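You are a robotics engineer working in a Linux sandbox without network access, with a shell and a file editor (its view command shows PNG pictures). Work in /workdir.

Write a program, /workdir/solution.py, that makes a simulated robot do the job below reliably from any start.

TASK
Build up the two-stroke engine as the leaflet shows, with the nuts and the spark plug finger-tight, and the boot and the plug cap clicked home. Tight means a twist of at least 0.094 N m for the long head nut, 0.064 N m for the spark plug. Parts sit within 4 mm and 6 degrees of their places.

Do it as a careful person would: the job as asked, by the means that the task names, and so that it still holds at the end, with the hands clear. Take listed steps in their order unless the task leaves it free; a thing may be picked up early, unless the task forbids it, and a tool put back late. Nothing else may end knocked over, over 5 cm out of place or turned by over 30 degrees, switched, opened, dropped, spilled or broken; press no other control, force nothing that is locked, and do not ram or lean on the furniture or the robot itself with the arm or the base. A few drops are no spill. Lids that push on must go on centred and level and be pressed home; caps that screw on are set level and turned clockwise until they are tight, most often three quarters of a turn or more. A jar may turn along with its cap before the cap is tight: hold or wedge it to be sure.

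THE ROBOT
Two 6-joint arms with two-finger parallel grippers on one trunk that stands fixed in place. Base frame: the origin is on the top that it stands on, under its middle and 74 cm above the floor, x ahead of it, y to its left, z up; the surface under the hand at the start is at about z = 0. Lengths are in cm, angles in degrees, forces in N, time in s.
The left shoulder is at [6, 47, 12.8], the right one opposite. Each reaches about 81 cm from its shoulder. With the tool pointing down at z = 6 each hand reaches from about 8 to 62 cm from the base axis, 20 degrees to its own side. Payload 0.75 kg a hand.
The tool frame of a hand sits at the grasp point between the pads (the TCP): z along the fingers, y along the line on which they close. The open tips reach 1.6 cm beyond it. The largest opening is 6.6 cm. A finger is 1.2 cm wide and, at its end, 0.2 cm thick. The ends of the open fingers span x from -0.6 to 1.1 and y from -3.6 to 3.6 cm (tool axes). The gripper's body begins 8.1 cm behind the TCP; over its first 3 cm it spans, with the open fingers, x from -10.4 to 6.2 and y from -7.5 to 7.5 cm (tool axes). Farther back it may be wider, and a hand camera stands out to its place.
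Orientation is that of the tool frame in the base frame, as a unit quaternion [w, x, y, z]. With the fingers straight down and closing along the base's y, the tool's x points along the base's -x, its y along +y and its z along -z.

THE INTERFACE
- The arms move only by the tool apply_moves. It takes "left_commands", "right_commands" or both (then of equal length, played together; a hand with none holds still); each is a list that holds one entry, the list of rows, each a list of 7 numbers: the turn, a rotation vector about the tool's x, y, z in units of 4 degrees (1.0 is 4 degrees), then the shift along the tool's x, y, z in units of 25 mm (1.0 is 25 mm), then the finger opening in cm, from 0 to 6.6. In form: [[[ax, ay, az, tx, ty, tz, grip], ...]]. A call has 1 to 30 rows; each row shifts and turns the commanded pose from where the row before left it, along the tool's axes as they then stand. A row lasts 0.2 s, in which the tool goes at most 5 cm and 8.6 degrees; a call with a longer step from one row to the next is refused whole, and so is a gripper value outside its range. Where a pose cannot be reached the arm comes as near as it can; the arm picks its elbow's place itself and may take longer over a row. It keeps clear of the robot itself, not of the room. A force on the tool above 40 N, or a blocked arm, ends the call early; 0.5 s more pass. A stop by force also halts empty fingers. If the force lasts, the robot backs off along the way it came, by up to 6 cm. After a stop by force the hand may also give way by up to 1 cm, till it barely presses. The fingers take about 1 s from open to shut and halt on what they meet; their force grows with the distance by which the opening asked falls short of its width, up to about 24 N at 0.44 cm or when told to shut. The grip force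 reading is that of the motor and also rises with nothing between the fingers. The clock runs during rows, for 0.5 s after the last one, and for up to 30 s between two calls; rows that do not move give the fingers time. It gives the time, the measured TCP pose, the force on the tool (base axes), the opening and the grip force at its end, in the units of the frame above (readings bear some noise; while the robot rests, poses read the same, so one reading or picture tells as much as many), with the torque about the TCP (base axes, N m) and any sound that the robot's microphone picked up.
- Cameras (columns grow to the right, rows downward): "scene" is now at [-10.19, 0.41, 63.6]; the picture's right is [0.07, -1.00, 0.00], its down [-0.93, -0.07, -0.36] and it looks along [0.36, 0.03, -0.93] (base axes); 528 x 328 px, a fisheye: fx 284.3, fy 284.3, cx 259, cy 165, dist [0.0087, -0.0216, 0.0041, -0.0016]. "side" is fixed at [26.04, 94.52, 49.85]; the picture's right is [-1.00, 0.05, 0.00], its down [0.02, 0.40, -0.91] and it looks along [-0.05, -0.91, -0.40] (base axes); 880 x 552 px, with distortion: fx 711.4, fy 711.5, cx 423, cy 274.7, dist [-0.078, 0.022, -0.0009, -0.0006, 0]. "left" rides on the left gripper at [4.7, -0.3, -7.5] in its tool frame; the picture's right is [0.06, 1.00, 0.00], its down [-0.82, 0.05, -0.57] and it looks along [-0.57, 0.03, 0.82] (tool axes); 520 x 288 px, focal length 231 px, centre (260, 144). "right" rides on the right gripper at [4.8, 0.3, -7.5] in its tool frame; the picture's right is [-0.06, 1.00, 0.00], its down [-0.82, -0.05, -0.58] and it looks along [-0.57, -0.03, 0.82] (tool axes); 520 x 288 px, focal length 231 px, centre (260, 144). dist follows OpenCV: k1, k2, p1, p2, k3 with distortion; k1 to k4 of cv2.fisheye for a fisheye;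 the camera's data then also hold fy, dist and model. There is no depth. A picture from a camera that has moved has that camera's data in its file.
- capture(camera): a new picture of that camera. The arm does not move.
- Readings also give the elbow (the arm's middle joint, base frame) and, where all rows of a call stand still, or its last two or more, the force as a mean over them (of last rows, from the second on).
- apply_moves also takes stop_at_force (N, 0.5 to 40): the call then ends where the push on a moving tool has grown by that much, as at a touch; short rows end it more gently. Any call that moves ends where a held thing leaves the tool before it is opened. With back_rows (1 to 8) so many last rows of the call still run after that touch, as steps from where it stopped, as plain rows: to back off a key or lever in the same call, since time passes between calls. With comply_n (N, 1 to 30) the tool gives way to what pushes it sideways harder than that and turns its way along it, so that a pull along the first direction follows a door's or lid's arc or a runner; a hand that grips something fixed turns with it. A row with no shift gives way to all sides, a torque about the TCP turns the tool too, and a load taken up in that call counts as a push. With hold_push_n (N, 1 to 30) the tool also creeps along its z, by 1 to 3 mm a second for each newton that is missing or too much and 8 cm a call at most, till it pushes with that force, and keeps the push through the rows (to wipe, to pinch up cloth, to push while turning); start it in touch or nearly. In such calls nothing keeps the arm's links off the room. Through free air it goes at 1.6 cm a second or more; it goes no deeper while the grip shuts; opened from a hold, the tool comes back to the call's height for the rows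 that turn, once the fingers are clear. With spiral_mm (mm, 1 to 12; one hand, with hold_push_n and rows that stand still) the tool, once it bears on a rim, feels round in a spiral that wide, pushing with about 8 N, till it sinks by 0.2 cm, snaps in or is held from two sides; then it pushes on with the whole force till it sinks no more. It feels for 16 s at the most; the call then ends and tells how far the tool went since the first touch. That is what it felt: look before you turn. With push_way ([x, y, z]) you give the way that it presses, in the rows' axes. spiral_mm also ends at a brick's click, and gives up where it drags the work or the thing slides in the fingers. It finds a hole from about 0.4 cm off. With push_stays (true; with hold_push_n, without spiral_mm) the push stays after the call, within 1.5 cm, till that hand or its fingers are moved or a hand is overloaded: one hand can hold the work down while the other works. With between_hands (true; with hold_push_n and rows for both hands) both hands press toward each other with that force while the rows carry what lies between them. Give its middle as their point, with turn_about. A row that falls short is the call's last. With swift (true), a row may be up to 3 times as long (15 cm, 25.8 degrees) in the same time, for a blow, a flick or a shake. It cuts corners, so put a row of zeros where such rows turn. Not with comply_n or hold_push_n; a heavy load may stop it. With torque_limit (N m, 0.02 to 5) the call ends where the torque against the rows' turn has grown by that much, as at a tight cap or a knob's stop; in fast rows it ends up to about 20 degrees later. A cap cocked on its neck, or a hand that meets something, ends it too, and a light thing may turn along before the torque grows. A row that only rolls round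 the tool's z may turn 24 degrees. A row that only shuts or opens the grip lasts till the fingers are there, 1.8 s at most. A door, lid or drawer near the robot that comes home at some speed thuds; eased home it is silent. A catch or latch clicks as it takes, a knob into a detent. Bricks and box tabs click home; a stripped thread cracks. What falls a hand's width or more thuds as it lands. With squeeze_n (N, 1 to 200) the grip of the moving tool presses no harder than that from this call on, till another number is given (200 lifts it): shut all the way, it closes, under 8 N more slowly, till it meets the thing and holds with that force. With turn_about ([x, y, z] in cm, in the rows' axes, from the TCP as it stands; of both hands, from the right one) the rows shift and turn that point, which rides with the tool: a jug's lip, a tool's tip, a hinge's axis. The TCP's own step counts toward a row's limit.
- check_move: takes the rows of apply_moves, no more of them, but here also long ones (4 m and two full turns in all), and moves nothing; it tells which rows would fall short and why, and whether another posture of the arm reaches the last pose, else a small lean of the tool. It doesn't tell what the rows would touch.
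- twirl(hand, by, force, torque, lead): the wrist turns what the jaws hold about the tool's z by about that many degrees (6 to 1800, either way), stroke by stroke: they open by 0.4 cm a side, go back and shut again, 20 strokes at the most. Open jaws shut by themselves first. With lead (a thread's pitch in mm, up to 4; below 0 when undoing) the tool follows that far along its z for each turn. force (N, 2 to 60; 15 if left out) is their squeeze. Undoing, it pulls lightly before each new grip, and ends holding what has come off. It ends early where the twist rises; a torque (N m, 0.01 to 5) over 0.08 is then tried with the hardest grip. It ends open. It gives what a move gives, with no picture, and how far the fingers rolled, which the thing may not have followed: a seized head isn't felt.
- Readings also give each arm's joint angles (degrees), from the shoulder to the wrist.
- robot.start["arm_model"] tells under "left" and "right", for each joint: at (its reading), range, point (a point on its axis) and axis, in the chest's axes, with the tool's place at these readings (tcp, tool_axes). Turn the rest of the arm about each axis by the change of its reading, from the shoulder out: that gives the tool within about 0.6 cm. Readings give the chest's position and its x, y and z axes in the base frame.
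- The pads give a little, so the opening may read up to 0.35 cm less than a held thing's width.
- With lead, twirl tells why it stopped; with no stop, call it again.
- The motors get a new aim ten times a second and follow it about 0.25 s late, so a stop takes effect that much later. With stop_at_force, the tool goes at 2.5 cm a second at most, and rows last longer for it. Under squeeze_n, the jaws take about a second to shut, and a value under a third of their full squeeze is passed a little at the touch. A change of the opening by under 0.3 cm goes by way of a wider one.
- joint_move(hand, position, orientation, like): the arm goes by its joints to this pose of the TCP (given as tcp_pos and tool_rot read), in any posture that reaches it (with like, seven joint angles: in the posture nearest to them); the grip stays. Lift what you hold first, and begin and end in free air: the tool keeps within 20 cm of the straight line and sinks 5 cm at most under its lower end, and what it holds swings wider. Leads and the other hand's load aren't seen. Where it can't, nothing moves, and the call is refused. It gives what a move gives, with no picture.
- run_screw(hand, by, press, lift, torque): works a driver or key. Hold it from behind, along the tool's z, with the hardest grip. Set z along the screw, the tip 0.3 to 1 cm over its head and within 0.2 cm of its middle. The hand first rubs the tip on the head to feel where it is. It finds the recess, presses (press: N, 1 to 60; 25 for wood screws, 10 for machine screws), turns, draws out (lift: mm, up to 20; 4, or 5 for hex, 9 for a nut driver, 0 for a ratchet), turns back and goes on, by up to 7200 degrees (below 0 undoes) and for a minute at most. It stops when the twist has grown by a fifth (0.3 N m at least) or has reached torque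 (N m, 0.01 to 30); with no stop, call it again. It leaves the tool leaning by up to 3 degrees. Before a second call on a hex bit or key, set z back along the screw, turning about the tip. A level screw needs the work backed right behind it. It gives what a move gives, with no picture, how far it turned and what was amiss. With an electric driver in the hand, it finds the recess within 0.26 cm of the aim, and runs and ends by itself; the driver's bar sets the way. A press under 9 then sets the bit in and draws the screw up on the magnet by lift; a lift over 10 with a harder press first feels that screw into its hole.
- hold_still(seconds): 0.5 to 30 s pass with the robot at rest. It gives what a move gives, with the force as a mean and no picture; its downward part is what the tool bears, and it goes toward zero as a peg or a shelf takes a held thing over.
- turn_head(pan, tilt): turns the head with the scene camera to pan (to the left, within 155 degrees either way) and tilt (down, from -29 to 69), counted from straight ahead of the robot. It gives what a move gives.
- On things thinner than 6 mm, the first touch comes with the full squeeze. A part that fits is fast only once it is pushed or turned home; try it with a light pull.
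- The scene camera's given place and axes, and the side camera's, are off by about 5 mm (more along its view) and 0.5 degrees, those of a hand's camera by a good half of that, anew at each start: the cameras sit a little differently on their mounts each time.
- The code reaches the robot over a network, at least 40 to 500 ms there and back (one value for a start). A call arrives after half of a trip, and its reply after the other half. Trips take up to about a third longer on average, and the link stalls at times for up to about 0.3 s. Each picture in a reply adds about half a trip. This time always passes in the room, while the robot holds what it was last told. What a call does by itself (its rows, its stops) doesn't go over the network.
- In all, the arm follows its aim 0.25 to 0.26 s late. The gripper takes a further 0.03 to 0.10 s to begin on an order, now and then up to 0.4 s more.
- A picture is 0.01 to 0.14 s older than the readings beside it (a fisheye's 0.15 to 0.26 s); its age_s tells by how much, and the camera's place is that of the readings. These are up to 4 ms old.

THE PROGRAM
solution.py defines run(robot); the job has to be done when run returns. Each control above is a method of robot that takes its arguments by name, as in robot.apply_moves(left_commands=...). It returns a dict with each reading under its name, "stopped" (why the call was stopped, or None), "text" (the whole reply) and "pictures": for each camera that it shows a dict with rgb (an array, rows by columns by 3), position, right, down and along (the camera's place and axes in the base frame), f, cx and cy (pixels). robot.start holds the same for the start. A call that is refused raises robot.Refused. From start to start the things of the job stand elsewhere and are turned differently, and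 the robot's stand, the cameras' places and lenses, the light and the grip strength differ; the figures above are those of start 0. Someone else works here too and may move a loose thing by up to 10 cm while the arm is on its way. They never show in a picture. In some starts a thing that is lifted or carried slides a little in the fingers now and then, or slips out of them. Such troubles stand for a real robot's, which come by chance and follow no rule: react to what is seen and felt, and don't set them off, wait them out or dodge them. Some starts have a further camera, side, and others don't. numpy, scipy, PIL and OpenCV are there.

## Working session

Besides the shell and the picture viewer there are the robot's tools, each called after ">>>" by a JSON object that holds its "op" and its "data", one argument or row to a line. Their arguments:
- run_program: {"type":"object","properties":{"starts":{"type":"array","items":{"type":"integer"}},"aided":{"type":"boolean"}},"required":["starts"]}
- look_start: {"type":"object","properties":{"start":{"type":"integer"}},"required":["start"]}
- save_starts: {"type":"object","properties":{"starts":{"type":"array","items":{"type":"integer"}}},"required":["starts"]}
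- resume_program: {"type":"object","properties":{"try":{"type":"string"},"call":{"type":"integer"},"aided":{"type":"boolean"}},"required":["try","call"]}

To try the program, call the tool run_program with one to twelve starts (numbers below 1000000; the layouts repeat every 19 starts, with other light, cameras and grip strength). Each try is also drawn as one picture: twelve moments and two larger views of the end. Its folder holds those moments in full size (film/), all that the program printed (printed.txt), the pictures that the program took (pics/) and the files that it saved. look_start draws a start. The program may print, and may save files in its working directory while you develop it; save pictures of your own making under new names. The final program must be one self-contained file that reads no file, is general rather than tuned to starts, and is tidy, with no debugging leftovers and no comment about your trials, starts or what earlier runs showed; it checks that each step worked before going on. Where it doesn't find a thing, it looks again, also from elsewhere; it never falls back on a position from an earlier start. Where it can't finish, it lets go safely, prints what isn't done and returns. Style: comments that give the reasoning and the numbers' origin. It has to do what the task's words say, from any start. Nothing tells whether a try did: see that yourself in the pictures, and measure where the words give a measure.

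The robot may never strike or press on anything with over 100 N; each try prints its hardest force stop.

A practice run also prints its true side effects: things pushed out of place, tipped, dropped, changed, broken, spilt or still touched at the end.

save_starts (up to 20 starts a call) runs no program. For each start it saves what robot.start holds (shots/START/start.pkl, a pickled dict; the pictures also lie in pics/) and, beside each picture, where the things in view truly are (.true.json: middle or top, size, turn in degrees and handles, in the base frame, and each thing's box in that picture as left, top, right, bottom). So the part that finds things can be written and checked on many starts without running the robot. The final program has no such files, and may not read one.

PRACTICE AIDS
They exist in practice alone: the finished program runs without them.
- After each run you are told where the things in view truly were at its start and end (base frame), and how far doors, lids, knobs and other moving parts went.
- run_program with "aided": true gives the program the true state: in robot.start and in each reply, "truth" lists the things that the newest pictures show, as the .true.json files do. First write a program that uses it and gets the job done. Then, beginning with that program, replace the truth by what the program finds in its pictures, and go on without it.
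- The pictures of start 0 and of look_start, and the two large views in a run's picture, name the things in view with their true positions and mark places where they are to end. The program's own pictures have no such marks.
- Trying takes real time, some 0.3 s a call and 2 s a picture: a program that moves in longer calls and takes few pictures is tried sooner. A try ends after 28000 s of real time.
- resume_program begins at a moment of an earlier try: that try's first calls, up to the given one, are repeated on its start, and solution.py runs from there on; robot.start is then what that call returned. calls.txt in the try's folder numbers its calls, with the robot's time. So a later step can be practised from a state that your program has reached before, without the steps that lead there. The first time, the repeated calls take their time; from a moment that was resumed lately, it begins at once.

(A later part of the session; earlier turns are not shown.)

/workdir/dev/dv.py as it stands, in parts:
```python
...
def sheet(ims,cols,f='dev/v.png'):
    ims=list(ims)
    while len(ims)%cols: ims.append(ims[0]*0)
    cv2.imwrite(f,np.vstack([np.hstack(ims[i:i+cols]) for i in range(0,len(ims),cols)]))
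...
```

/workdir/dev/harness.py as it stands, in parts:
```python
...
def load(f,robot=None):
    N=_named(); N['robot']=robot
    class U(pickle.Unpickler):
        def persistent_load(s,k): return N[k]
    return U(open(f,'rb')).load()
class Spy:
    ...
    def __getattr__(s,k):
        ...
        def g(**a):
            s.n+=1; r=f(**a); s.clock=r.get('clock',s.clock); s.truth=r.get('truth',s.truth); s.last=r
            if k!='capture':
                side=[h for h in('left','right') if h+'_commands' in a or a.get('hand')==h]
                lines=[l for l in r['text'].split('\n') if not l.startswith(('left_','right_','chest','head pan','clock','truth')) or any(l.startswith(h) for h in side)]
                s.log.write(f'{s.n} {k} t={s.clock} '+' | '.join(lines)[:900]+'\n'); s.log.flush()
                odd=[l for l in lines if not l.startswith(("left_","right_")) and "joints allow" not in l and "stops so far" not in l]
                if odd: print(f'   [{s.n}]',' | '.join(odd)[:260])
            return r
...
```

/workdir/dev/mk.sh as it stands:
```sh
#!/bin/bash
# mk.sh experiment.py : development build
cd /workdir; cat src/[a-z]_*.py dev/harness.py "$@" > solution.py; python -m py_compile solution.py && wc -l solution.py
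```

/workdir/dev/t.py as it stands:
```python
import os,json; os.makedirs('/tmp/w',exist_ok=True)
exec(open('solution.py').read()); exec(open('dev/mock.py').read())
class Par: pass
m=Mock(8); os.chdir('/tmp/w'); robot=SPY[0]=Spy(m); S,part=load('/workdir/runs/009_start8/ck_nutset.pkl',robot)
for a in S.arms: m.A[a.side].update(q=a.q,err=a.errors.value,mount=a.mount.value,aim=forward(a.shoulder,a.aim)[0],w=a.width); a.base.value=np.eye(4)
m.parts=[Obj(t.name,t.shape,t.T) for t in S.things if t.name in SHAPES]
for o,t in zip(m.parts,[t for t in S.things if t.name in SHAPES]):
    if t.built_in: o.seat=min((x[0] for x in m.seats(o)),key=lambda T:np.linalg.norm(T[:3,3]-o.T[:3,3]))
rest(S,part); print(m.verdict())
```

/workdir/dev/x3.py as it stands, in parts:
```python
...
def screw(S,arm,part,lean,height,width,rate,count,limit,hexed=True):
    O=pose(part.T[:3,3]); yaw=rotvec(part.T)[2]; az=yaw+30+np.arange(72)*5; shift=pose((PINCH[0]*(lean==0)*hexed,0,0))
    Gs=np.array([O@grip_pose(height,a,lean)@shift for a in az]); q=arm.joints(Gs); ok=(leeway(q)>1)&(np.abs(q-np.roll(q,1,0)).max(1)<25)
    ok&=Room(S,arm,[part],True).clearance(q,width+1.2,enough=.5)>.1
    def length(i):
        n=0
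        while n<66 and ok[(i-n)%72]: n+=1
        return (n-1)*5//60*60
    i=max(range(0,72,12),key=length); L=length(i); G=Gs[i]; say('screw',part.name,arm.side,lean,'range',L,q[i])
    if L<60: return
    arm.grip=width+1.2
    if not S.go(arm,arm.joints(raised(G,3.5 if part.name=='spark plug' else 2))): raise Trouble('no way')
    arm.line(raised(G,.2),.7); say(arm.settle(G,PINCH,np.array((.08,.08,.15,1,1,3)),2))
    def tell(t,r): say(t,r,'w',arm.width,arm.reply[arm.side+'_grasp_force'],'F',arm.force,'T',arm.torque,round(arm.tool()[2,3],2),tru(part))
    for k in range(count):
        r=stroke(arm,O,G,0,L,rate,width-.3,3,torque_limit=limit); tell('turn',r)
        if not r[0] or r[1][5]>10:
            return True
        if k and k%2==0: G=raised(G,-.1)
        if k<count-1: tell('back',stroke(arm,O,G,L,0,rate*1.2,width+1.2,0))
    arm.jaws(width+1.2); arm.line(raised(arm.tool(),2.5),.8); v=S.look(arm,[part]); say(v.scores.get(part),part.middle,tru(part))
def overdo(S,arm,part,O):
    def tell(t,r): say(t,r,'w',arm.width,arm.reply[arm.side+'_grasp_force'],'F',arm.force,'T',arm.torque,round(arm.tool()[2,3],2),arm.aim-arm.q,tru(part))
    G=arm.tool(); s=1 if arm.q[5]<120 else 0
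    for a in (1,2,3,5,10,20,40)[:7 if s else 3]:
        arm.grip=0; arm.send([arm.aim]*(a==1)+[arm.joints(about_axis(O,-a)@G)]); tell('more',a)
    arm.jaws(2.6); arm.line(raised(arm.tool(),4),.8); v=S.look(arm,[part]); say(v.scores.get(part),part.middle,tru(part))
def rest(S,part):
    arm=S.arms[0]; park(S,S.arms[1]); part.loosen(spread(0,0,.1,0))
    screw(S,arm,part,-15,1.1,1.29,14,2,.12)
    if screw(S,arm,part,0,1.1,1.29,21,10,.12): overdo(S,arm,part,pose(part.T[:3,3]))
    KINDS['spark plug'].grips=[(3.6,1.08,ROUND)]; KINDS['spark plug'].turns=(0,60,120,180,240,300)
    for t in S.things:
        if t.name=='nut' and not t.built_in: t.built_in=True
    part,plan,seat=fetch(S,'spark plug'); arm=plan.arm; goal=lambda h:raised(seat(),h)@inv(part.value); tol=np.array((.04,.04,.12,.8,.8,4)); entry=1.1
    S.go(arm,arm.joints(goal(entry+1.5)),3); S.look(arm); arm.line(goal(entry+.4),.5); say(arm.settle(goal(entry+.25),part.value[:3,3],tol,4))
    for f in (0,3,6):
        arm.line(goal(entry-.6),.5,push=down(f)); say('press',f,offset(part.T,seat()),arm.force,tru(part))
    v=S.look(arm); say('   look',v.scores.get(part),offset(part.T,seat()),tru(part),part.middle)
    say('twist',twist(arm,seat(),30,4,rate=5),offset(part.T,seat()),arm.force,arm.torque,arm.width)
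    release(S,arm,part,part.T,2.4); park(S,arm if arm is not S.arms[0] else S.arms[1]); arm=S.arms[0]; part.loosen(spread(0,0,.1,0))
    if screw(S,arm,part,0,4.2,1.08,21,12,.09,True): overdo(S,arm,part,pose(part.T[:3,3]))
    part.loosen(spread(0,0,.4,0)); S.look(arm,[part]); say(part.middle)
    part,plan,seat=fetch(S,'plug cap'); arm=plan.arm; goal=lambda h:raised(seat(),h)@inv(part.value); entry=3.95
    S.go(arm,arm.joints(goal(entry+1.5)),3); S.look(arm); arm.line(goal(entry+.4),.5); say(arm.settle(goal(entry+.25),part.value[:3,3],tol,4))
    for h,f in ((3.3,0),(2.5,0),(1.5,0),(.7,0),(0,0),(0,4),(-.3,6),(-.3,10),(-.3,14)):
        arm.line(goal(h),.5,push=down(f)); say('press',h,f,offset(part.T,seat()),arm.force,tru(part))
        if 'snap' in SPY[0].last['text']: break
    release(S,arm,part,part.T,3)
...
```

```bash
cd /workdir; sed -i 's/odd=\[l for l in lines if not/odd=[l for l in lines if l and not/' dev/harness.py
sed -i "s/if screw(S,arm,part,0,4.2,1.08,21,12,.09,True)/if screw(S,arm,part,-15,4.0,1.08,15,20,.09,True)/; s/3.5 if part.name=='spark plug' else 2/2/; s/arm.line(raised(arm.tool(),4),.8); v=S.look/arm.line(raised(arm.tool(),2),.8); v=S.look/; s/((3.3,0),(2.5,0),(1.5,0),(.7,0),(0,0),(0,4),(-.3,6),(-.3,10),(-.3,14))/((3.3,0),(2.5,0),(1.5,0),(.7,0),(.3,0),(0,0),(0,4),(-.3,4),(-.3,8),(-.3,12))/; s/goal(entry-.6),.5,push=down(f)/goal(entry-.4),.5,push=down(f)/" dev/x3.py; dev/mk.sh dev/common.py dev/x3.py; time python dev/t.py 2>&1 | cut -c1-150 | grep -v -E "back|turn|more" | tail -50
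```

```text
1302 solution.py
[2 8s] screw nut left -15 range 180 [-56.24  27.26  49.15  12.41 104.2  -88.3 ]
[5 18s] [-0.01  0.01  0.09 -0.25 -0.08 -0.26]
[11 32s] 0.20975203435698506 [36.58  9.   23.05] []
[11 32s] screw nut left 0 range 300 [ -50.2    29.21   44.64   -2.97  107.79 -145.72]
[16 51s] [-0.06  0.01 -0.    0.05  0.11  0.28]
[39 122s] 0.17164372953040352 [36.58  9.   23.05] []
[39 122s] spark plug left lean 25.0 3.48 60 0.4
[44 140s] hover spark plug 0.4891981714901278 [ 22.89 -10.59   4.32] [] [0.02 0.02 0.03 0.12 0.11 0.55]
[45 142s] line miss [-0.05  0.   -0.05  0.07 -0.04 -0.1 ]
[46 144s] settled [-0.02 -0.05  0.   -0.26 -0.14 -0.08]
[47 146s] width 1.02 26 of 1.08
[49 148s] lift miss [-0.04  0.04 -0.44  0.31  0.08 -0.06] local [-0.03  0.19  0.09  0.01 -0.    0.03] in hand 0.427469735147588 [-0.   -0.   -0.04  0.
[56 164s] [-0.02 -0.01  0.13  0.07 -0.46 -1.06]
[57 165s] press 0 [-0.02 -0.03  0.89 -0.21 -0.15  0.04] [  1.78  -2.84 -13.75] []
[58 166s] press 3 [-0.04  0.02  0.81  0.84  0.87  0.03] [1.33 1.3  6.84] []
[59 168s] press 6 [-0.03  0.04  0.81  1.62  1.65  0.22] [-1.31 -4.57 12.36] []
[60 168s]    look 0.1965506350962787 [-0.03  0.04  0.81  1.65  1.62  0.22] [] [34.59  6.4  24.04]
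      MOCK[61] OUT OF REACH
   [61] short by
[61 170s] twist (False, array([   1.77,   -1.23,    2.06,   -4.16,   -2.27, -349.22]), np.float64(21.296862669776814)) [ -0.02   0.06   0.8    2.93   
[65 176s] released 0.0594329883781623 [0. 0. 0. 0. 0. 0.] []
[65 176s] screw spark plug left -15 range 180 [-59.73  36.04  30.49  13.34 116.79 -96.88]
   [69] short by
  File "/workdir/dev/t.py", line 9, in <module>
    rest(S,part); print(m.verdict())
    ~~~~^^^^^^^^
  File "<string>", line 1293, in rest
  File "<string>", line 1263, in screw
Trouble: no way
real	0m39.149s
user	0m50.558s
sys	0m0.898s
```

```bash
cd /workdir; sed -i "s/    say('twist',twist(arm,seat(),30,4,rate=5)/    if arm.q[5]<125: say('twist',twist(arm,seat(),20,4,rate=5)/" dev/x3.py;  dev/mk.sh dev/common.py dev/x3.py; time python dev/t.py 2>&1 | cut -c1-150 | grep -v -E "back|more" | tail -42
```

```text
1302 solution.py
[64 174s] released 0.06226499996055462 [0. 0. 0. 0. 0. 0.] []
[64 174s] screw spark plug left -15 range 120 [-59.09  24.05  51.05  10.15  98.81 -61.72]
[68 187s] [-0.    0.    0.03 -0.21 -0.1  -0.31]
[69 190s] turn (True, array([ 0.13, -1.18,  1.93, -0.42, -1.51,  0.56])) w 1.02 26 F [-2.42  3.38  5.88] T [ 0.02 -0.02 -0.02] 25.9 []
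[71 195s] turn (True, array([ 0.14, -0.89,  1.91, -0.33, -1.32,  0.57])) w 1.03 26 F [-2.78 -5.62  3.55] T [-0.   -0.02  0.04] 26.15 []
[73 200s] turn (True, array([ 0.17, -1.19,  2.4 , -0.32, -1.63,  0.57])) w 1.02 26 F [3.61 2.07 9.79] T [0.   0.04 0.  ] 26.14 []
[75 206s] turn (True, array([ 0.13, -1.11,  2.33, -0.4 , -1.67,  0.51])) w 1.04 26 F [ 6.45 -0.48  5.06] T [ 0.   -0.04 -0.04] 26.08 []
[77 211s] turn (True, array([ 0.13, -0.76,  1.53, -0.4 , -1.1 ,  0.34])) w 1.02 26 F [ 2.14 -1.7  -0.27] T [0.01 0.   0.03] 25.97 []
[79 216s] turn (True, array([ 0.05, -1.07,  2.14, -0.19, -1.65,  0.68])) w 1.02 26 F [-4.35  2.92  2.67] T [-0.    0.01  0.  ] 25.92 []
[81 221s] turn (True, array([ 0.14, -0.98,  1.97, -0.39, -1.42,  0.61])) w 1.02 26 F [ 0.28 -4.56  7.03] T [ 0.02 -0.   -0.06] 25.9 []
[83 226s] turn (True, array([ 0.24, -1.31,  2.48, -0.39, -1.67,  0.55])) w 1.03 26 F [ 3.05 -2.98  6.77] T [ 0.02 -0.01 -0.03] 25.78 []
[85 232s] turn (True, array([ 0.12, -1.25,  2.41, -0.29, -1.78,  0.65])) w 1.02 26 F [-1.03  0.35  4.66] T [0.01 0.02 0.01] 25.8 []
[87 237s] turn (True, array([ 0.06, -1.02,  2.04, -0.27, -1.61,  0.42])) w 1.04 26 F [ 0.86 -1.74  5.08] T [0.01 0.02 0.  ] 25.71 []
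[89 242s] turn (True, array([ 0.11, -0.73,  1.65, -0.39, -1.29,  0.43])) w 1.03 26 F [-1.62  3.12  1.64] T [-0.    0.02 -0.02] 25.75 []
[91 247s] turn (True, array([ 0.17, -1.11,  2.36, -0.36, -1.76,  0.6 ])) w 1.02 26 F [-0.04 -4.82  7.59] T [-0.04 -0.03  0.01] 25.7 []
[93 252s] turn (True, array([ 0.07, -1.11,  2.17, -0.33, -1.65,  0.56])) w 1.04 26 F [-0.46 -2.44  3.37] T [-0.01  0.04  0.  ] 25.6 []
[95 258s] turn (True, array([ 0.04, -0.82,  1.66, -0.27, -1.3 ,  0.55])) w 1.03 26 F [ 1.68 -5.15  1.72] T [-0.    0.01  0.  ] 25.5 []
[97 263s] turn (True, array([ 0.16, -1.24,  2.57, -0.43, -1.78,  0.64])) w 1.02 26 F [-0.58 -1.91  6.04] T [-0.02 -0.   -0.01] 25.59 []
[99 268s] turn (True, array([ 0.08, -0.94,  2.03, -0.31, -1.53,  0.5 ])) w 1.02 26 F [-0.96 -7.26  4.53] T [ 0.03 -0.01 -0.04] 25.48 []
[101 273s] turn (True, array([ 0.11, -0.9 ,  1.88, -0.34, -1.44,  0.5 ])) w 1.03 26 F [-0.57 -1.82  7.73] T [ 0.04  0.01 -0.02] 25.43 []
[103 278s] turn (True, array([ 0.1 , -0.88,  1.91, -0.42, -1.46,  0.46])) w 1.03 26 F [ 1.24 -0.99  5.84] T [ 0.06 -0.01  0.01] 25.36 []
[105 284s] turn (True, array([ 0.16, -1.14,  2.43, -0.42, -1.74,  0.67])) w 1.02 26 F [-1.12  2.53  8.77] T [-0.02  0.01  0.02] 25.4 []
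[107 288s] turn (False, array([  9.74,   4.29,  -6.57, -24.82,   6.99, 112.34])) w 1.03 26 F [0.63 1.42 5.51] T [-0.02  0.01  0.09] 25.19 []
[117 298s] 0.3359879576065063 [34.46  6.55 23.66] []
[118 298s] [34.47  6.54 23.25]
[118 298s] plug cap left lean 25.0 4.24 45 0.3
[121 307s] hover plug cap 0.8623771240586043 [  6.81 -19.27   2.68] [] [0.04 0.05 0.05 0.46 0.42 0.99]
[122 310s] line miss [-0.06  0.04 -0.11  0.13  0.08 -0.06]
[123 312s] settled [-0.01 -0.02  0.02 -0.22  0.    0.04]
[124 313s] width 1.78 26 of 1.84
[126 316s] lift miss [ 0.01 -0.04 -0.22  0.04  0.01  0.09] local [-0.02  0.07  0.13 -0.04 -0.06 -0.04] in hand 0.8279829347571974 [-0.   -0.   -0.01 -
[130 326s] [-0.01 -0.02  0.06 -0.23 -0.21 -0.14]
[131 328s] press 3.3 0 [ 0.06 -0.07  3.37  0.05  0.01  0.2 ] [-2.39 -3.   -6.04] []
[132 330s] press 2.5 0 [ 0.04 -0.08  2.56 -0.03 -0.01 -0.08] [ 1.7   3.32 -4.3 ] []
[133 332s] press 1.5 0 [ 0.05 -0.08  1.66 -0.15 -0.16 -0.06] [1.62 0.14 4.21] []
[134 334s] press 0.7 0 [ 0.04 -0.08  0.95 -0.22 -0.15  0.06] [-0.24  4.04 -5.7 ] []
[135 335s] press 0.3 0 [ 0.04 -0.07  0.45 -0.11 -0.21 -0.07] [-1.47 -6.72 -2.86] []
[136 337s] press 0 0 [ 0.04 -0.08  0.24 -0.17 -0.26  0.  ] [ 0.64 -0.99  3.64] []
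   [137] heard: snap
[137 338s] press 0 4 [ 0.05 -0.06 -0.04  1.39  0.53 -0.12] [0.75 0.17 7.54] []
[141 344s] released 0.8622216004344807 [-0.07  0.13 -0.01 -0.67 -0.38 -0.  ] []
layout 8: NOT ['nut', 'nut', 'nut', 'boot'] t=344 calls=142 pics=13 events=[]
real	0m58.424s
user	1m19.274s
sys	0m1.051s
```

>>> {"op": "resume_program", "data": {
  "try": "009_start8",
  "call": 297,
  "aided": true
}}

```text
start 8: the program ran to its end; ended at 1140 s after 127 calls; force stops 0; side effects: none; picture: runs/013_start8/film.png
truly, at the start (base frame, cm): green base gasket middle [28.5, 36.5, 2.0], turned -90.0 degrees; finned cylinder barrel middle [42.6, 27.9, 4.2], turned -3.0 degrees; copper head gasket middle [40.0, 36.5, 2.0], turned -90.0 degrees; cylinder head middle [45.7, -38.7, 1.4], turned 105.0 degrees; thick head washer middle [27.0, -11.0, 2.0], turned -90.0 degrees; thick head washer middle [27.0, -16.0, 2.0], turned -90.0 degrees; thick head washer middle [27.0, -21.0, 2.0], turned -90.0 degrees; thick head washer middle [27.0, -26.0, 2.0], turned -90.0 degrees; reed valve block middle [18.3, 30.3, 2.4], turned 101.0 degrees; long head nut middle [43.1, -28.5, 2.1], turned -57.0 degrees; long head nut middle [43.6, -8.2, 2.1], turned -88.0 degrees; long head nut middle [35.5, -11.3, 2.1], turned -23.0 degrees; long head nut middle [14.6, -7.8, 1.2], turned 17.0 degrees; spark plug middle [22.9, -10.6, 4.3], turned 147.0 degrees; red plug cap middle [6.8, -19.3, 2.7], turned -174.0 degrees; rubber inlet boot middle [44.8, 6.1, 2.5], turned 154.0 degrees
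truly, at the end (base frame, cm): finned cylinder barrel middle [34.5, 5.7, 14.7], turned -91.0 degrees; cylinder head middle [34.5, 6.6, 19.6], turned 89.0 degrees; thick head washer middle [32.4, 4.1, 21.1], turned 67.0 degrees; thick head washer middle [36.5, 4.1, 21.1], turned 138.0 degrees; thick head washer middle [32.4, 9.2, 21.1], turned 97.0 degrees; reed valve block middle [34.6, 14.9, 8.7], turned -89.0 degrees; long head nut middle [36.6, 9.1, 22.4], turned -1.0 degrees; long head nut middle [43.6, -8.2, 2.1], turned -88.0 degrees; long head nut middle [35.5, -11.3, 2.1], turned -23.0 degrees; long head nut middle [14.6, -7.8, 1.2], turned 17.0 degrees; spark plug middle [34.5, 6.6, 23.1], turned 89.0 degrees; red plug cap middle [34.5, 6.6, 25.3], turned -171.0 degrees; rubber inlet boot middle [34.6, 14.9, 11.5], turned 105.0 degrees; crankcase middle [34.5, 6.6, 11.5], turned -90.0 degrees; engine job board middle [35.5, 6.5, 1.8], turned -90.0 degrees; engine leaflet middle [63.4, 2.3, 13.3], turned -89.0 degrees
truly, parts that move: oil drum pump crank turns from 0 (shut) to 340 (open) degrees: 0 at the start, 0 to 0 on the way, 0 at the end
[-0.06  0.87 -1.54 -0.08  1.15  0.67] [([34.5, 6.6, 23.1], 88.0, 0)]
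[92 1066s] more 20 w 0.88 32.9 F [-10.3  12.4  -3.7] T [-0.1  -0.07  0.19] 25.45 [-0.15  0.55 -1.08 -0.03  0.76  0.47] [([34.5, 6.6, 23.1], 88.0, 0)]
   [93] left hand out of reach, approached as far as the arm can: row 3 (row 3: joint 5 at its end (1 is at the shoulder); short by 0.1 cm and 3.0 degrees)
[93 1067s] more 40 w 0.94 33.2 F [  6.1 -10.4   4.2] T [-0.24 -0.14  0.37] 25.43 [0. 0. 0. 0. 0. 0.] [([34.5, 6.6, 23.1], 88.0, 0)]
   [95] left hand out of reach, approached as far as the arm can: row 1 (row 1: joint 5 at its end (1 is at the shoulder); short by 0.6 cm and 2.0 degrees)
[96 1070s] 0.27208377329756583 [34.61  6.53 23.48] [([34.5, 6.6, 23.1], 88.0, 0)]
[97 1070s] [34.61  6.53 23.21]
[97 1070s] plug cap left lean 25.0 4.24 120 0.5
[101 1087s] hover plug cap 0.7102331313052195 [  6.83 -19.27   2.7 ] [([6.8, -19.3, 2.7], -174.0, 0)] [0.04 0.04 0.05 0.42 0.4  0.99]
[102 1090s] line miss [-0.02 -0.03 -0.3  -0.01  0.09  0.06]
[104 1094s] settled [-0.03 -0.07  0.12 -0.3   0.14  0.03]
[105 1096s] width 1.71 33.1 of 1.84
[107 1098s] lift miss [-0.09 -0.    0.44 -0.38  0.03 -0.28] local [ 0.   -0.14  0.25 -0.07 -0.09  0.03] in hand 0.6420943252330346 [ 0.1  -0.01  0.04 -0.14 -1.09 -0.09] [0.06 0.03 0.06 0.49 0.88 0.73]
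[114 1117s] [ 0.06 -0.05  0.18 -0.05 -0.18  1.  ]
[115 1119s] press 3.3 0 [ 0.08 -0.06  3.23 -0.17 -0.05  0.05] [ 0.4  0.3 -0.9] [([34.6, 6.6, 28.6], -170.0, 1)]
[116 1121s] press 2.5 0 [ 0.   -0.04  2.63 -0.26 -0.28 -0.18] [ 1.3 -1.4  1.3] [([34.5, 6.6, 28.0], -171.0, 1)]
[117 1123s] press 1.5 0 [-0.02 -0.04  1.69 -0.28 -0.27  0.11] [ 6.9 -7.5  8.2] [([34.5, 6.6, 27.0], -170.0, 1)]
[118 1125s] press 0.7 0 [-0.01 -0.04  0.63 -0.01  0.07 -0.06] [10.  -8.1  7.6] [([34.5, 6.6, 25.9], -170.0, 1)]
[119 1127s] press 0.3 0 [-0.02 -0.03  0.27 -0.03  0.07 -0.16] [10.  -7.2  8.7] [([34.5, 6.6, 25.6], -171.0, 1)]
[120 1128s] press 0 0 [-0.05 -0.02  0.07 -0.16 -0.01  0.04] [-2.9  3.7 -2. ] [([34.5, 6.6, 25.4], -170.0, 1)]
[121 1130s] press 0 4 [-0.03  0.03  0.03  0.11 -0.23 -0.17] [-5.5  4.1 -0.7] [([34.5, 6.7, 25.4], -171.0, 1)]
[122 1131s] press -0.3 4 [-0.03  0.03  0.03 -0.02 -0.4  -0.01] [-2.6  2.7  4. ] [([34.5, 6.7, 25.4], -171.0, 1)]
   [123] heard: snap
[123 1133s] press -0.3 8 [-0.07  0.01 -0.08  0.04 -0.35 -0.  ] [-2.8  1.7  7.3] [([34.5, 6.6, 25.3], -171.0, 1)]
[127 1139s] released 0.749515152080347 [ 0.02 -0.02  0.    0.09  0.1   0.01] [([34.5, 6.6, 25.3], -171.0, 0)]
```

```bash
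cd /workdir; cut -c1-215 runs/013_start8/printed.txt | sed 's/array//; s/  */ /g' | head -70
```

```text
[2 760s] screw nut left -15 range 180 [-55.54 27.47 48.83 12.34 104.11 -87.61]
[5 771s] [-0.03 0.02 -0. 0.18 0.12 -0.03]
[6 775s] turn (True, ([ 0.06, 0.46, -0.92, -0.28, 0.81, -0.09])) w 1.26 13.1 F [-10.1 9.3 0. ] T [-0.01 -0.2 0.14] 24.19 [([36.6, 9.0, 23.0], -179.0, 0)]
[7 779s] back (True, ([-0.07, 0.55, -1.16, 0.12, 0.57, -0.21])) w 2.5 0.1 F [-8.9 13.9 -7.2] T [-0.03 0.06 -0.13] 24.13 [([36.6, 9.0, 23.0], -179.0, 0)]
[8 784s] turn (True, ([ 0.06, 0.92, -1.96, -0.09, 1.59, -0.16])) w 1.27 11.1 F [-11.3 8.9 -0.2] T [-0.06 0.02 0.08] 24.08 [([36.6, 9.0, 22.9], 1.0, 0)]
[11 788s] 0.3734718341884982 [36.59 9.01 22.97] [([36.6, 9.0, 22.9], 1.0, 0)]
[11 788s] screw nut left 0 range 300 [ -49.41 29.75 44.04 -3.09 107.9 -145.06]
[17 813s] [-0.12 0.08 0.26 0.03 0.18 -0.05]
[18 819s] turn (True, ([-0. , 0.04, -0.76, -0.01, 0.64, 0.22])) w 1.23 10.2 F [ 0.6 -1.5 0.4] T [-0.09 -0.11 0.16] 23.78 [([36.6, 9.0, 22.8], 62.0, 0)]
[19 825s] back (True, ([-0.17, 0.42, -1.55, 0. , 0.95, -0.45])) w 2.46 0.1 F [ 11.7 -13.7 6.7] T [ 0.06 0. -0.05] 23.71 [([36.6, 9.0, 22.8], 62.0, 0)]
[20 829s] turn (True, ([ 0.1 , 0.38, -1.64, -0.07, 0.82, 0.24])) w 1.27 11.7 F [ 1.8 -3.2 3.4] T [-0.14 -0.03 0.05] 23.63 [([36.6, 9.0, 22.8], 122.0, 0)]
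[21 836s] back (True, ([-0.08, 0.4 , -1.59, -0.11, 1.11, -0.36])) w 2.49 0.1 F [ 3.8 -4.6 3. ] T [ 0.1 0. -0.07] 23.67 [([36.6, 9.0, 22.8], 121.0, 0)]
[22 841s] turn (True, ([ 0.09, 0.19, -1.39, -0.03, 0.64, 0.21])) w 1.26 10.7 F [-8.4 8.8 -2.3] T [-0.14 -0.07 0.1 ] 23.59 [([36.6, 9.0, 22.7], -178.0, 0)]
[23 847s] back (True, ([-0.1 , 0.21, -1.5 , -0.11, 0.9 , -0.54])) w 2.48 0.0 F [ 9.1 -11.1 4.6] T [-0.01 0.11 -0.12] 23.45 [([36.6, 9.0, 22.7], -179.0, 0)]
[24 852s] turn (True, ([ 0.04, 0.3 , -1.71, 0.01, 0.99, -0.13])) w 1.28 10.6 F [-8.8 8.9 -2.6] T [-0.11 -0.15 0.07] 23.43 [([36.6, 9.0, 22.6], -119.0, 0)]
[25 859s] back (True, ([-0.13, 0.6 , -2.01, -0.13, 1.47, -0.27])) w 2.49 0.0 F [ 12.2 -14. 7.2] T [ 0.04 0.12 -0.08] 23.53 [([36.6, 9.0, 22.6], -119.0, 0)]
[26 865s] turn (True, ([ 0.02, 0.42, -1.81, 0.17, 0.79, 0.23])) w 1.27 11.4 F [ 7.6 -11.2 11.4] T [0.03 0.14 0.04] 23.48 [([36.6, 9.0, 22.5], -58.0, 0)]
[27 871s] back (True, ([-0.14, 0.37, -1.73, -0.12, 1.23, -0.13])) w 2.44 0.0 F [ 7.7 -8.3 3.9] T [ 0.1 0.02 -0.06] 23.38 [([36.6, 9.0, 22.5], -59.0, 0)]
[28 878s] turn (True, ([-0. , 0.43, -1.95, 0.08, 1.22, 0.24])) w 1.4 17.4 F [ 7.2 -8.3 8.5] T [0.16 0.08 0.21] 23.32 [([36.6, 9.0, 22.4], 20.0, 0)]
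[29 884s] back (True, ([-0.03, 0.43, -1.79, -0.01, 1.18, -0.25])) w 2.5 0.1 F [ 2.3 -3.4 1.8] T [ 0.1 0.02 -0.08] 23.39 [([36.6, 9.0, 22.4], 20.0, 0)]
 [30] stopped in row 5 (left hand): the torque grew by the amount asked; the commanded pose is now the measured one
[30 886s] turn (False, ([ 0.05, 0.42, -1.77, 0.09, 1.29, 247.63])) w 1.27 15.1 F [-1. 2. 0.] T [ 0.1 0.03 -0.04] 23.4 [([36.6, 9.0, 22.4], 14.0, 0)]
[31 887s] more 1 w 1.27 33.3 F [ 1.3 -2.1 1. ] T [ 0.12 -0.02 0.29] 23.4 [-0.03 -0. 0. 0.08 0.02 1.14] [([36.6, 9.0, 22.4], 14.0, 0)]
[32 888s] more 2 w 1.27 32.8 F [-1.5 0.7 0.1] T [ 0.03 -0.08 0.3 ] 23.39 [-0.03 -0.01 0. 0.1 0.01 1. ] [([36.6, 9.0, 22.4], 13.0, 0)]
[33 890s] more 3 w 1.27 32.9 F [-0.2 -1.1 0.2] T [ 0.06 -0.09 0.3 ] 23.39 [-0.04 -0.01 0.01 0.1 0.01 1.23] [([36.6, 9.0, 22.4], 12.0, 0)]
[34 891s] more 5 w 1.27 33.2 F [-3.4 2.6 -1. ] T [-0.14 -0.12 0.37] 23.4 [-0.03 -0.01 0.02 0.1 0.01 0.99] [([36.6, 9.0, 22.4], 10.0, 0)]
[35 892s] more 10 w 1.27 32.8 F [-1.4 -0.5 0.2] T [-0.19 0.11 0.4 ] 23.4 [-0. -0.02 0.04 0.01 0.02 1.4 ] [([36.6, 9.0, 22.4], 5.0, 0)]
[36 893s] more 20 w 1.25 33.2 F [-10. 9.7 -2.9] T [-0.14 -0.15 0.43] 23.4 [ 0.03 -0.05 0.09 0.1 -0.08 1.54] [([36.6, 9.0, 22.4], 0.0, 0)]
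[37 895s] more 40 w 1.33 33.3 F [ 1.5 -4.7 5.2] T [0.06 0.15 0.31] 23.4 [ 0.23 -0.08 0.15 0.05 -0.6 1.33] [([36.6, 9.0, 22.4], -1.0, 0)]
[40 898s] 0.08958844267242469 [36.59 9.01 22.97] [([36.6, 9.0, 22.4], -1.0, 0)]
[40 898s] spark plug left lean 25.0 3.48 0 0.3
[45 918s] hover spark plug 0.7604755190543667 [ 22.9 -10.61 4.33] [([22.9, -10.6, 4.3], 147.0, 0)] [0.02 0.02 0.03 0.11 0.11 0.56]
[46 921s] line miss [-0.02 0.02 -0.08 0.13 -0.03 -0.01]
[48 925s] settled [ 0.02 -0.03 0.13 -0.32 -0.14 -0.03]
[49 926s] width 0.94 32.7 of 1.08
[51 929s] lift miss [ 0.02 -0.14 0.43 -0.39 -0.08 0.04] local [-0.02 -0.13 -0.05 0.12 0.12 -0.11] in hand 0.6781501209385966 [ 0.05 -0.02 -0.09 -0.2 0.15 -0.14] [0.03 0.02 0.05 0.39 0.26 0.7 ]
[58 955s] [-0. 0.03 -0.11 0.16 0.18 -0.01]
[59 957s] press 0 [ 0.02 0.04 0.65 -0.04 0.16 0.19] [ 8.3 -5.5 5.3] [([34.5, 6.5, 23.6], 89.0, 0)]
[60 958s] press 3 [ 0.03 0.06 0.65 0.15 -0.04 0.11] [-7.4 5.9 -6.5] [([34.5, 6.5, 23.6], 89.0, 0)]
[61 960s] press 6 [ 0.03 0.07 0.63 0.34 -0.07 -0.2 ] [ 7.2 -7.3 10. ] [([34.5, 6.5, 23.6], 89.0, 0)]
[62 960s] look 0.690116891035912 [ 0.05 0.04 0.67 0.23 -0.13 -0.12] [([34.5, 6.5, 23.6], 89.0, 0)] [34.59 6.47 23.88]
[63 964s] twist (True, ([ 0.12, 0.16, -0.2 , -0.28, 0.17, 0.15]), np.float64(19.872712318950487)) [ 0.06 0.03 0.66 0.5 -0.22 -19.99] [-1.2 0.2 1.4] [-0.15 -0.05 0.03] 0.94
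[67 969s] released 0.5392303321528326 [ 0.02 0.08 0. -0.24 -0.05 -0.04] [([34.5, 6.5, 23.6], 69.0, 0)]
[67 969s] screw spark plug left -15 range 180 [-58.94 36.48 30.04 13.33 116.84 -97. ]
[71 983s] [-0.14 0.07 0.06 0.12 0.04 -0.19]
[72 990s] turn (True, ([ 0.36, -0.31, 0.29, -0.18, -0.11, -0.04])) w 0.95 16.4 F [-15.1 11.8 0.1] T [-0.01 -0.09 0.15] 25.67 [([34.5, 6.5, 23.6], -111.0, 0)]
[73 993s] back (True, ([-0.03, 0.4 , -0.85, -0.13, 0.43, -0.23])) w 2.27 0.0 F [-9.7 15.8 -9.7] T [-0.01 0.12 -0.1 ] 25.77 [([34.5, 6.5, 23.6], -111.0, 0)]
[74 1000s] turn (True, ([ 0.38, -0.16, 0.09, -0.1 , -0.01, -0.03])) w 0.97 9.0 F [-4.4 3.1 0.6] T [ 0.04 -0.01 0.18] 25.71 [([34.5, 6.5, 23.5], 71.0, 0)]
[75 1003s] back (True, ([-0.12, 0.23, -0.43, 0.12, 0.24, -0.24])) w 2.28 0.0 F [-9.9 15.3 -8.9] T [ 0. 0.08 -0.1 ] 25.8 [([34.5, 6.5, 23.5], 71.0, 0)]
[76 1010s] turn (True, ([ 0.35, 0.14, -0.5 , 0.03, 0.39, 0.06])) w 1.0 8.9 F [-13.2 11.6 -1.5] T [ 0. -0.06 0.18] 25.7 [([34.5, 6.5, 23.5], -106.0, 0)]
[77 1014s] back (True, ([-0.14, 0.87, -1.64, 0.07, 1.06, -0.15])) w 2.28 0.1 F [-9.8 15.8 -9.8] T [-0.07 0.06 -0.12] 25.68 [([34.5, 6.5, 23.5], -106.0, 0)]
[78 1019s] turn (True, ([ 0.44, 0.33, -0.7 , -0.15, 0.61, 0.15])) w 0.94 18.5 F [-12.5 9.8 0.2] T [-0.04 -0.05 0.16] 25.64 [([34.5, 6.5, 23.4], 76.0, 0)]
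[79 1022s] back (True, ([-0.14, 0.72, -1.2 , 0.04, 0.58, -0.42])) w 2.27 0.1 F [-10.2 15.9 -8.4] T [-0.05 0.09 -0.08] 25.76 [([34.5, 6.5, 23.4], 76.0, 0)]
[80 1028s] turn (True, ([ 0.3 , -0.11, -0.01, 0.14, -0.08, -0.14])) w 1.0 8.7 F [-13.9 10.6 -0.3] T [-0.04 -0.09 0.15] 25.63 [([34.5, 6.5, 23.3], -98.0, 0)]
[81 1032s] back (True, ([-0.14, 0.69, -1.43, -0.1 , 0.71, -0.34])) w 2.24 0.1 F [-9.5 15.7 -8.5] T [-0.02 0.04 -0.07] 25.54 [([34.5, 6.5, 23.3], -98.0, 0)]
[82 1038s] turn (True, ([ 0.43, 0.58, -1.23, -0.11, 0.89, -0.17])) w 0.94 18.7 F [-13.3 11. -1.2] T [-0.07 -0.11 0.16] 25.5 [([34.5, 6.6, 23.3], 83.0, 0)]
[83 1042s] back (True, ([-0.25, 0.01, -0.11, -0.21, -0.09, -0.26])) w 2.23 0.0 F [-10.1 15.6 -9.4] T [-0.07 0.09 -0.1 ] 25.59 [([34.5, 6.6, 23.3], 83.0, 0)]
[84 1048s] turn (True, ([ 0.43, 0.45, -1.05, 0.06, 0.7 , -0.14])) w 0.97 9.1 F [-13.7 10.4 -1.2] T [-0.03 -0.11 0.12] 25.5 [([34.5, 6.6, 23.2], -96.0, 0)]
[85 1052s] back (True, ([-0.14, 0.56, -1.06, -0.03, 0.55, -0.36])) w 2.28 0.0 F [-9.9 15.3 -9.1] T [-0.01 0.13 -0.11] 25.5 [([34.5, 6.6, 23.2], -96.0, 0)]
 [86] stopped in row 14 (left hand): the torque grew by the amount asked; the commanded pose is now the measured one
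[86 1059s] turn (False, ([ 0.35, 0.34, -0.68, -0.09, 0.38, 0.02])) w 0.91 18.5 F [ 4.3 -3.9 3.5] T [ 0.07 -0.03 -0.04] 25.47 [([34.5, 6.6, 23.1], 90.0, 0)]
[87 1060s] more 1 w 0.95 32.9 F [-10.2 10.6 -3.9] T [-0.1 -0.1 0.27] 25.47 [-0.01 0.33 -0.59 -0. 0.49 0.48] [([34.5, 6.6, 23.1], 90.0, 0)]
[88 1061s] more 2 w 0.95 33.1 F [-11.6 11.7 -6.1] T [-0.06 -0.12 0.28] 25.47 [ 0.02 0.46 -0.79 -0.09 0.66 0.59] [([34.5, 6.6, 23.1], 89.0, 0)]
[89 1062s] more 3 w 0.89 32.4 F [-12.8 13.1 -5.9] T [0.05 0.08 0.33] 25.48 [ 0.03 0.58 -0.99 -0.12 0.8 0.67] [([34.5, 6.6, 23.1], 89.0, 0)]
[90 1063s] more 5 w 0.92 32.9 F [-13. 13.4 -6. ] T [-0.04 -0.12 0.3 ] 25.48 [ 0. 0.48 -0.82 -0.08 0.64 0.74] [([34.5, 6.6, 23.1], 88.0, 0)]
[91 1064s] more 10 w 0.92 32.8 F [-12.4 11.7 -4.6] T [-0.05 -0.09 0.28] 25.47 [-0.06 0.87 -1.54 -0.08 1.15 0.67] [([34.5, 6.6, 23.1], 88.0, 0)]
[92 1066s] more 20 w 0.88 32.9 F [-10.3 12.4 -3.7] T [-0.1 -0.07 0.19] 25.45 [-0.15 0.55 -1.08 -0.03 0.76 0.47] [([34.5, 6.6, 23.1], 88.0, 0)]
 [93] left hand out of reach, approached as far as the arm can: row 3 (row 3: joint 5 at its end (1 is at the shoulder); short by 0.1 cm and 3.0 degrees)
[93 1067s] more 40 w 0.94 33.2 F [ 6.1 -10.4 4.2] T [-0.24 -0.14 0.37] 25.43 [0. 0. 0. 0. 0. 0.] [([34.5, 6.6, 23.1], 88.0, 0)]
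 [95] left hand out of reach, approached as far as the arm can: row 1 (row 1: joint 5 at its end (1 is at the shoulder); short by 0.6 cm and 2.0 degrees)
```

```bash
cd /workdir
cat > dev/t2.py <<'EOF'
exec(open('dev/dv.py').read())
ims=[pickle.load(open(f'shots/{n}/start.pkl','rb'))['pictures']['scene']['rgb'][:,:,::-1].copy() for n in (0,1,3,4,6,7,9,10,11,13,16,17)]
sheet(ims,3)
EOF
python dev/t2.py
```

```text
(no output)
```

View /workdir/dev/v.png

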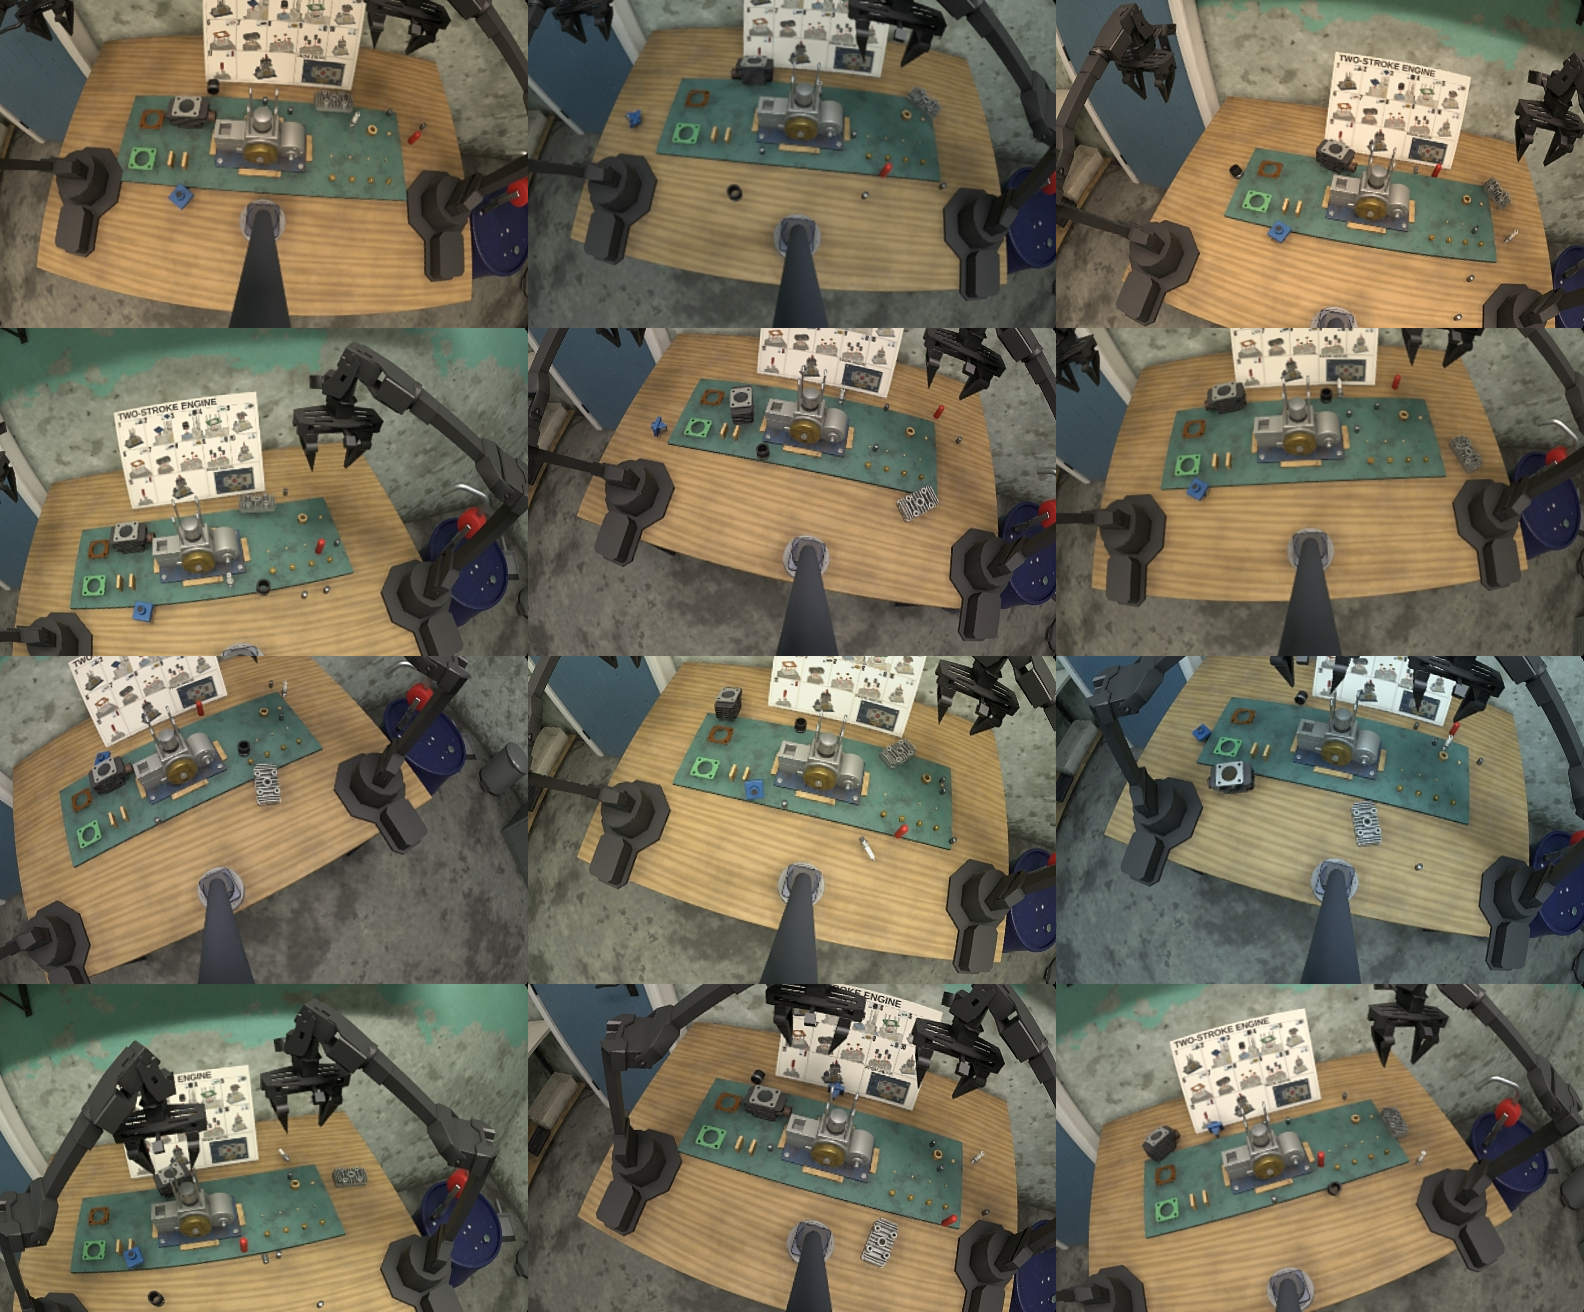

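```bash
cd /workdir; cat > dev/t2.py <<'EOF'
exec(open('dev/dv.py').read()); exec(open('dev/harness.py').read())
fs=sorted(glob.glob('runs/009_start5/dbg/pre*.pkl'),key=lambda f:int(f.split('pre')[1][:-4]))[:9]
sheet([load(f)[4]['rgb'][:,:,::-1].copy() for f in fs],3)
EOF
python dev/t2.py; sed -n '/^\[1[789][0-9] /p;/^\[2[0-3][0-9] /p' runs/009_start12/printed.txt | cut -c1-250 | sed 's/  */ /g' | head -16
```

```text
[170 404s] down 1 0 [-0.1 0. -0.19 0.21 0.05 -0.04] F [-1.7 0.6 -3.2] [-0.06 -0.07 0.11] w 5.72
[174 409s] released 0.6002287644273739 [-0.09 -0. -0.07 0.07 0.24 0. ] [([29.4, 1.5, 18.1], 90.0, 0)]
[174 409s] checkpoint copper0
[174 409s] head right lean 25.0 6.6 180 0.7
[177 424s] hover head 0.7293405329525481 [ 10.29 -18.41 1.39] [([10.3, -18.4, 1.4], 104.0, 0)] [0.03 0.03 0.02 0.11 0.16 0.08]
[178 428s] line miss [-0.04 -0.04 0.03 0.1 -0.19 0.02]
[182 434s] settled [-0.03 -0.05 -0. 0.36 0.19 -0.28]
[183 436s] width 5.78 21.0 of 5.75
[185 438s] lift miss [-0.04 -0.02 0.07 0.12 0.19 -0.04] local [-0.01 -0.21 0.06 0.05 0.1 0.01] in hand 0.762951365385793 [ 0.03 -0.02 -0.01 0.28 0.19 0.2 ] [0. 0.01 0.01 0.11 0.08 0.08]
[188 451s] above 1.5 0.32065537400323735 None [ 0.08 0.13 -0.48 -0.16 0.39 0.14] [([29.5, 1.6, 23.9], 90.0, 0)] [29.57 1.59 24.6 ]
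[190 454s] above 0.45 0.32543627849241963 None [ 0.11 0.11 -0.12 0.45 -0.04 0.1 ] [([29.6, 1.5, 23.1], 90.0, 0)] [29.59 1.56 23.91]
[192 458s] ENGAGE head 0 1 [ 0.03 -0.03 0.06 0.12 0.3 -0.26] -> [-0.05 -0. 0.09 -0.04 0.28 0.06] dq [ 0.08 0.05 0.29 -0.01 -0.16 -0.3 ] F [-1.6 -1.7 -2.8]
[193 459s] again [-0.06 -0.01 -0.14 -0.21 0.23 -0.04] F [3.5 6.5 1.5]
[196 464s] ENGAGE head 1 1 [ 0.03 0.02 -0.02 -0.01 -0.1 -0.09] -> [-0.06 -0.01 0.05 -0.19 0.08 0.12] dq [ 0.01 0.02 0.25 0.13 0.01 -0.19] F [-2.2 -2.6 -8.1]
[197 465s] again [-0.07 -0.04 0.04 -0.23 0.08 0.12] F [ 3.5 6.1 -0.1]
[199 467s] look 0.3200525418560539 [-0.09 0.01 0.37 0.14 0.83 -0.11] [([29.4, 1.4, 23.2], 90.0, 1)] [29.41 1.46 23.95]
```

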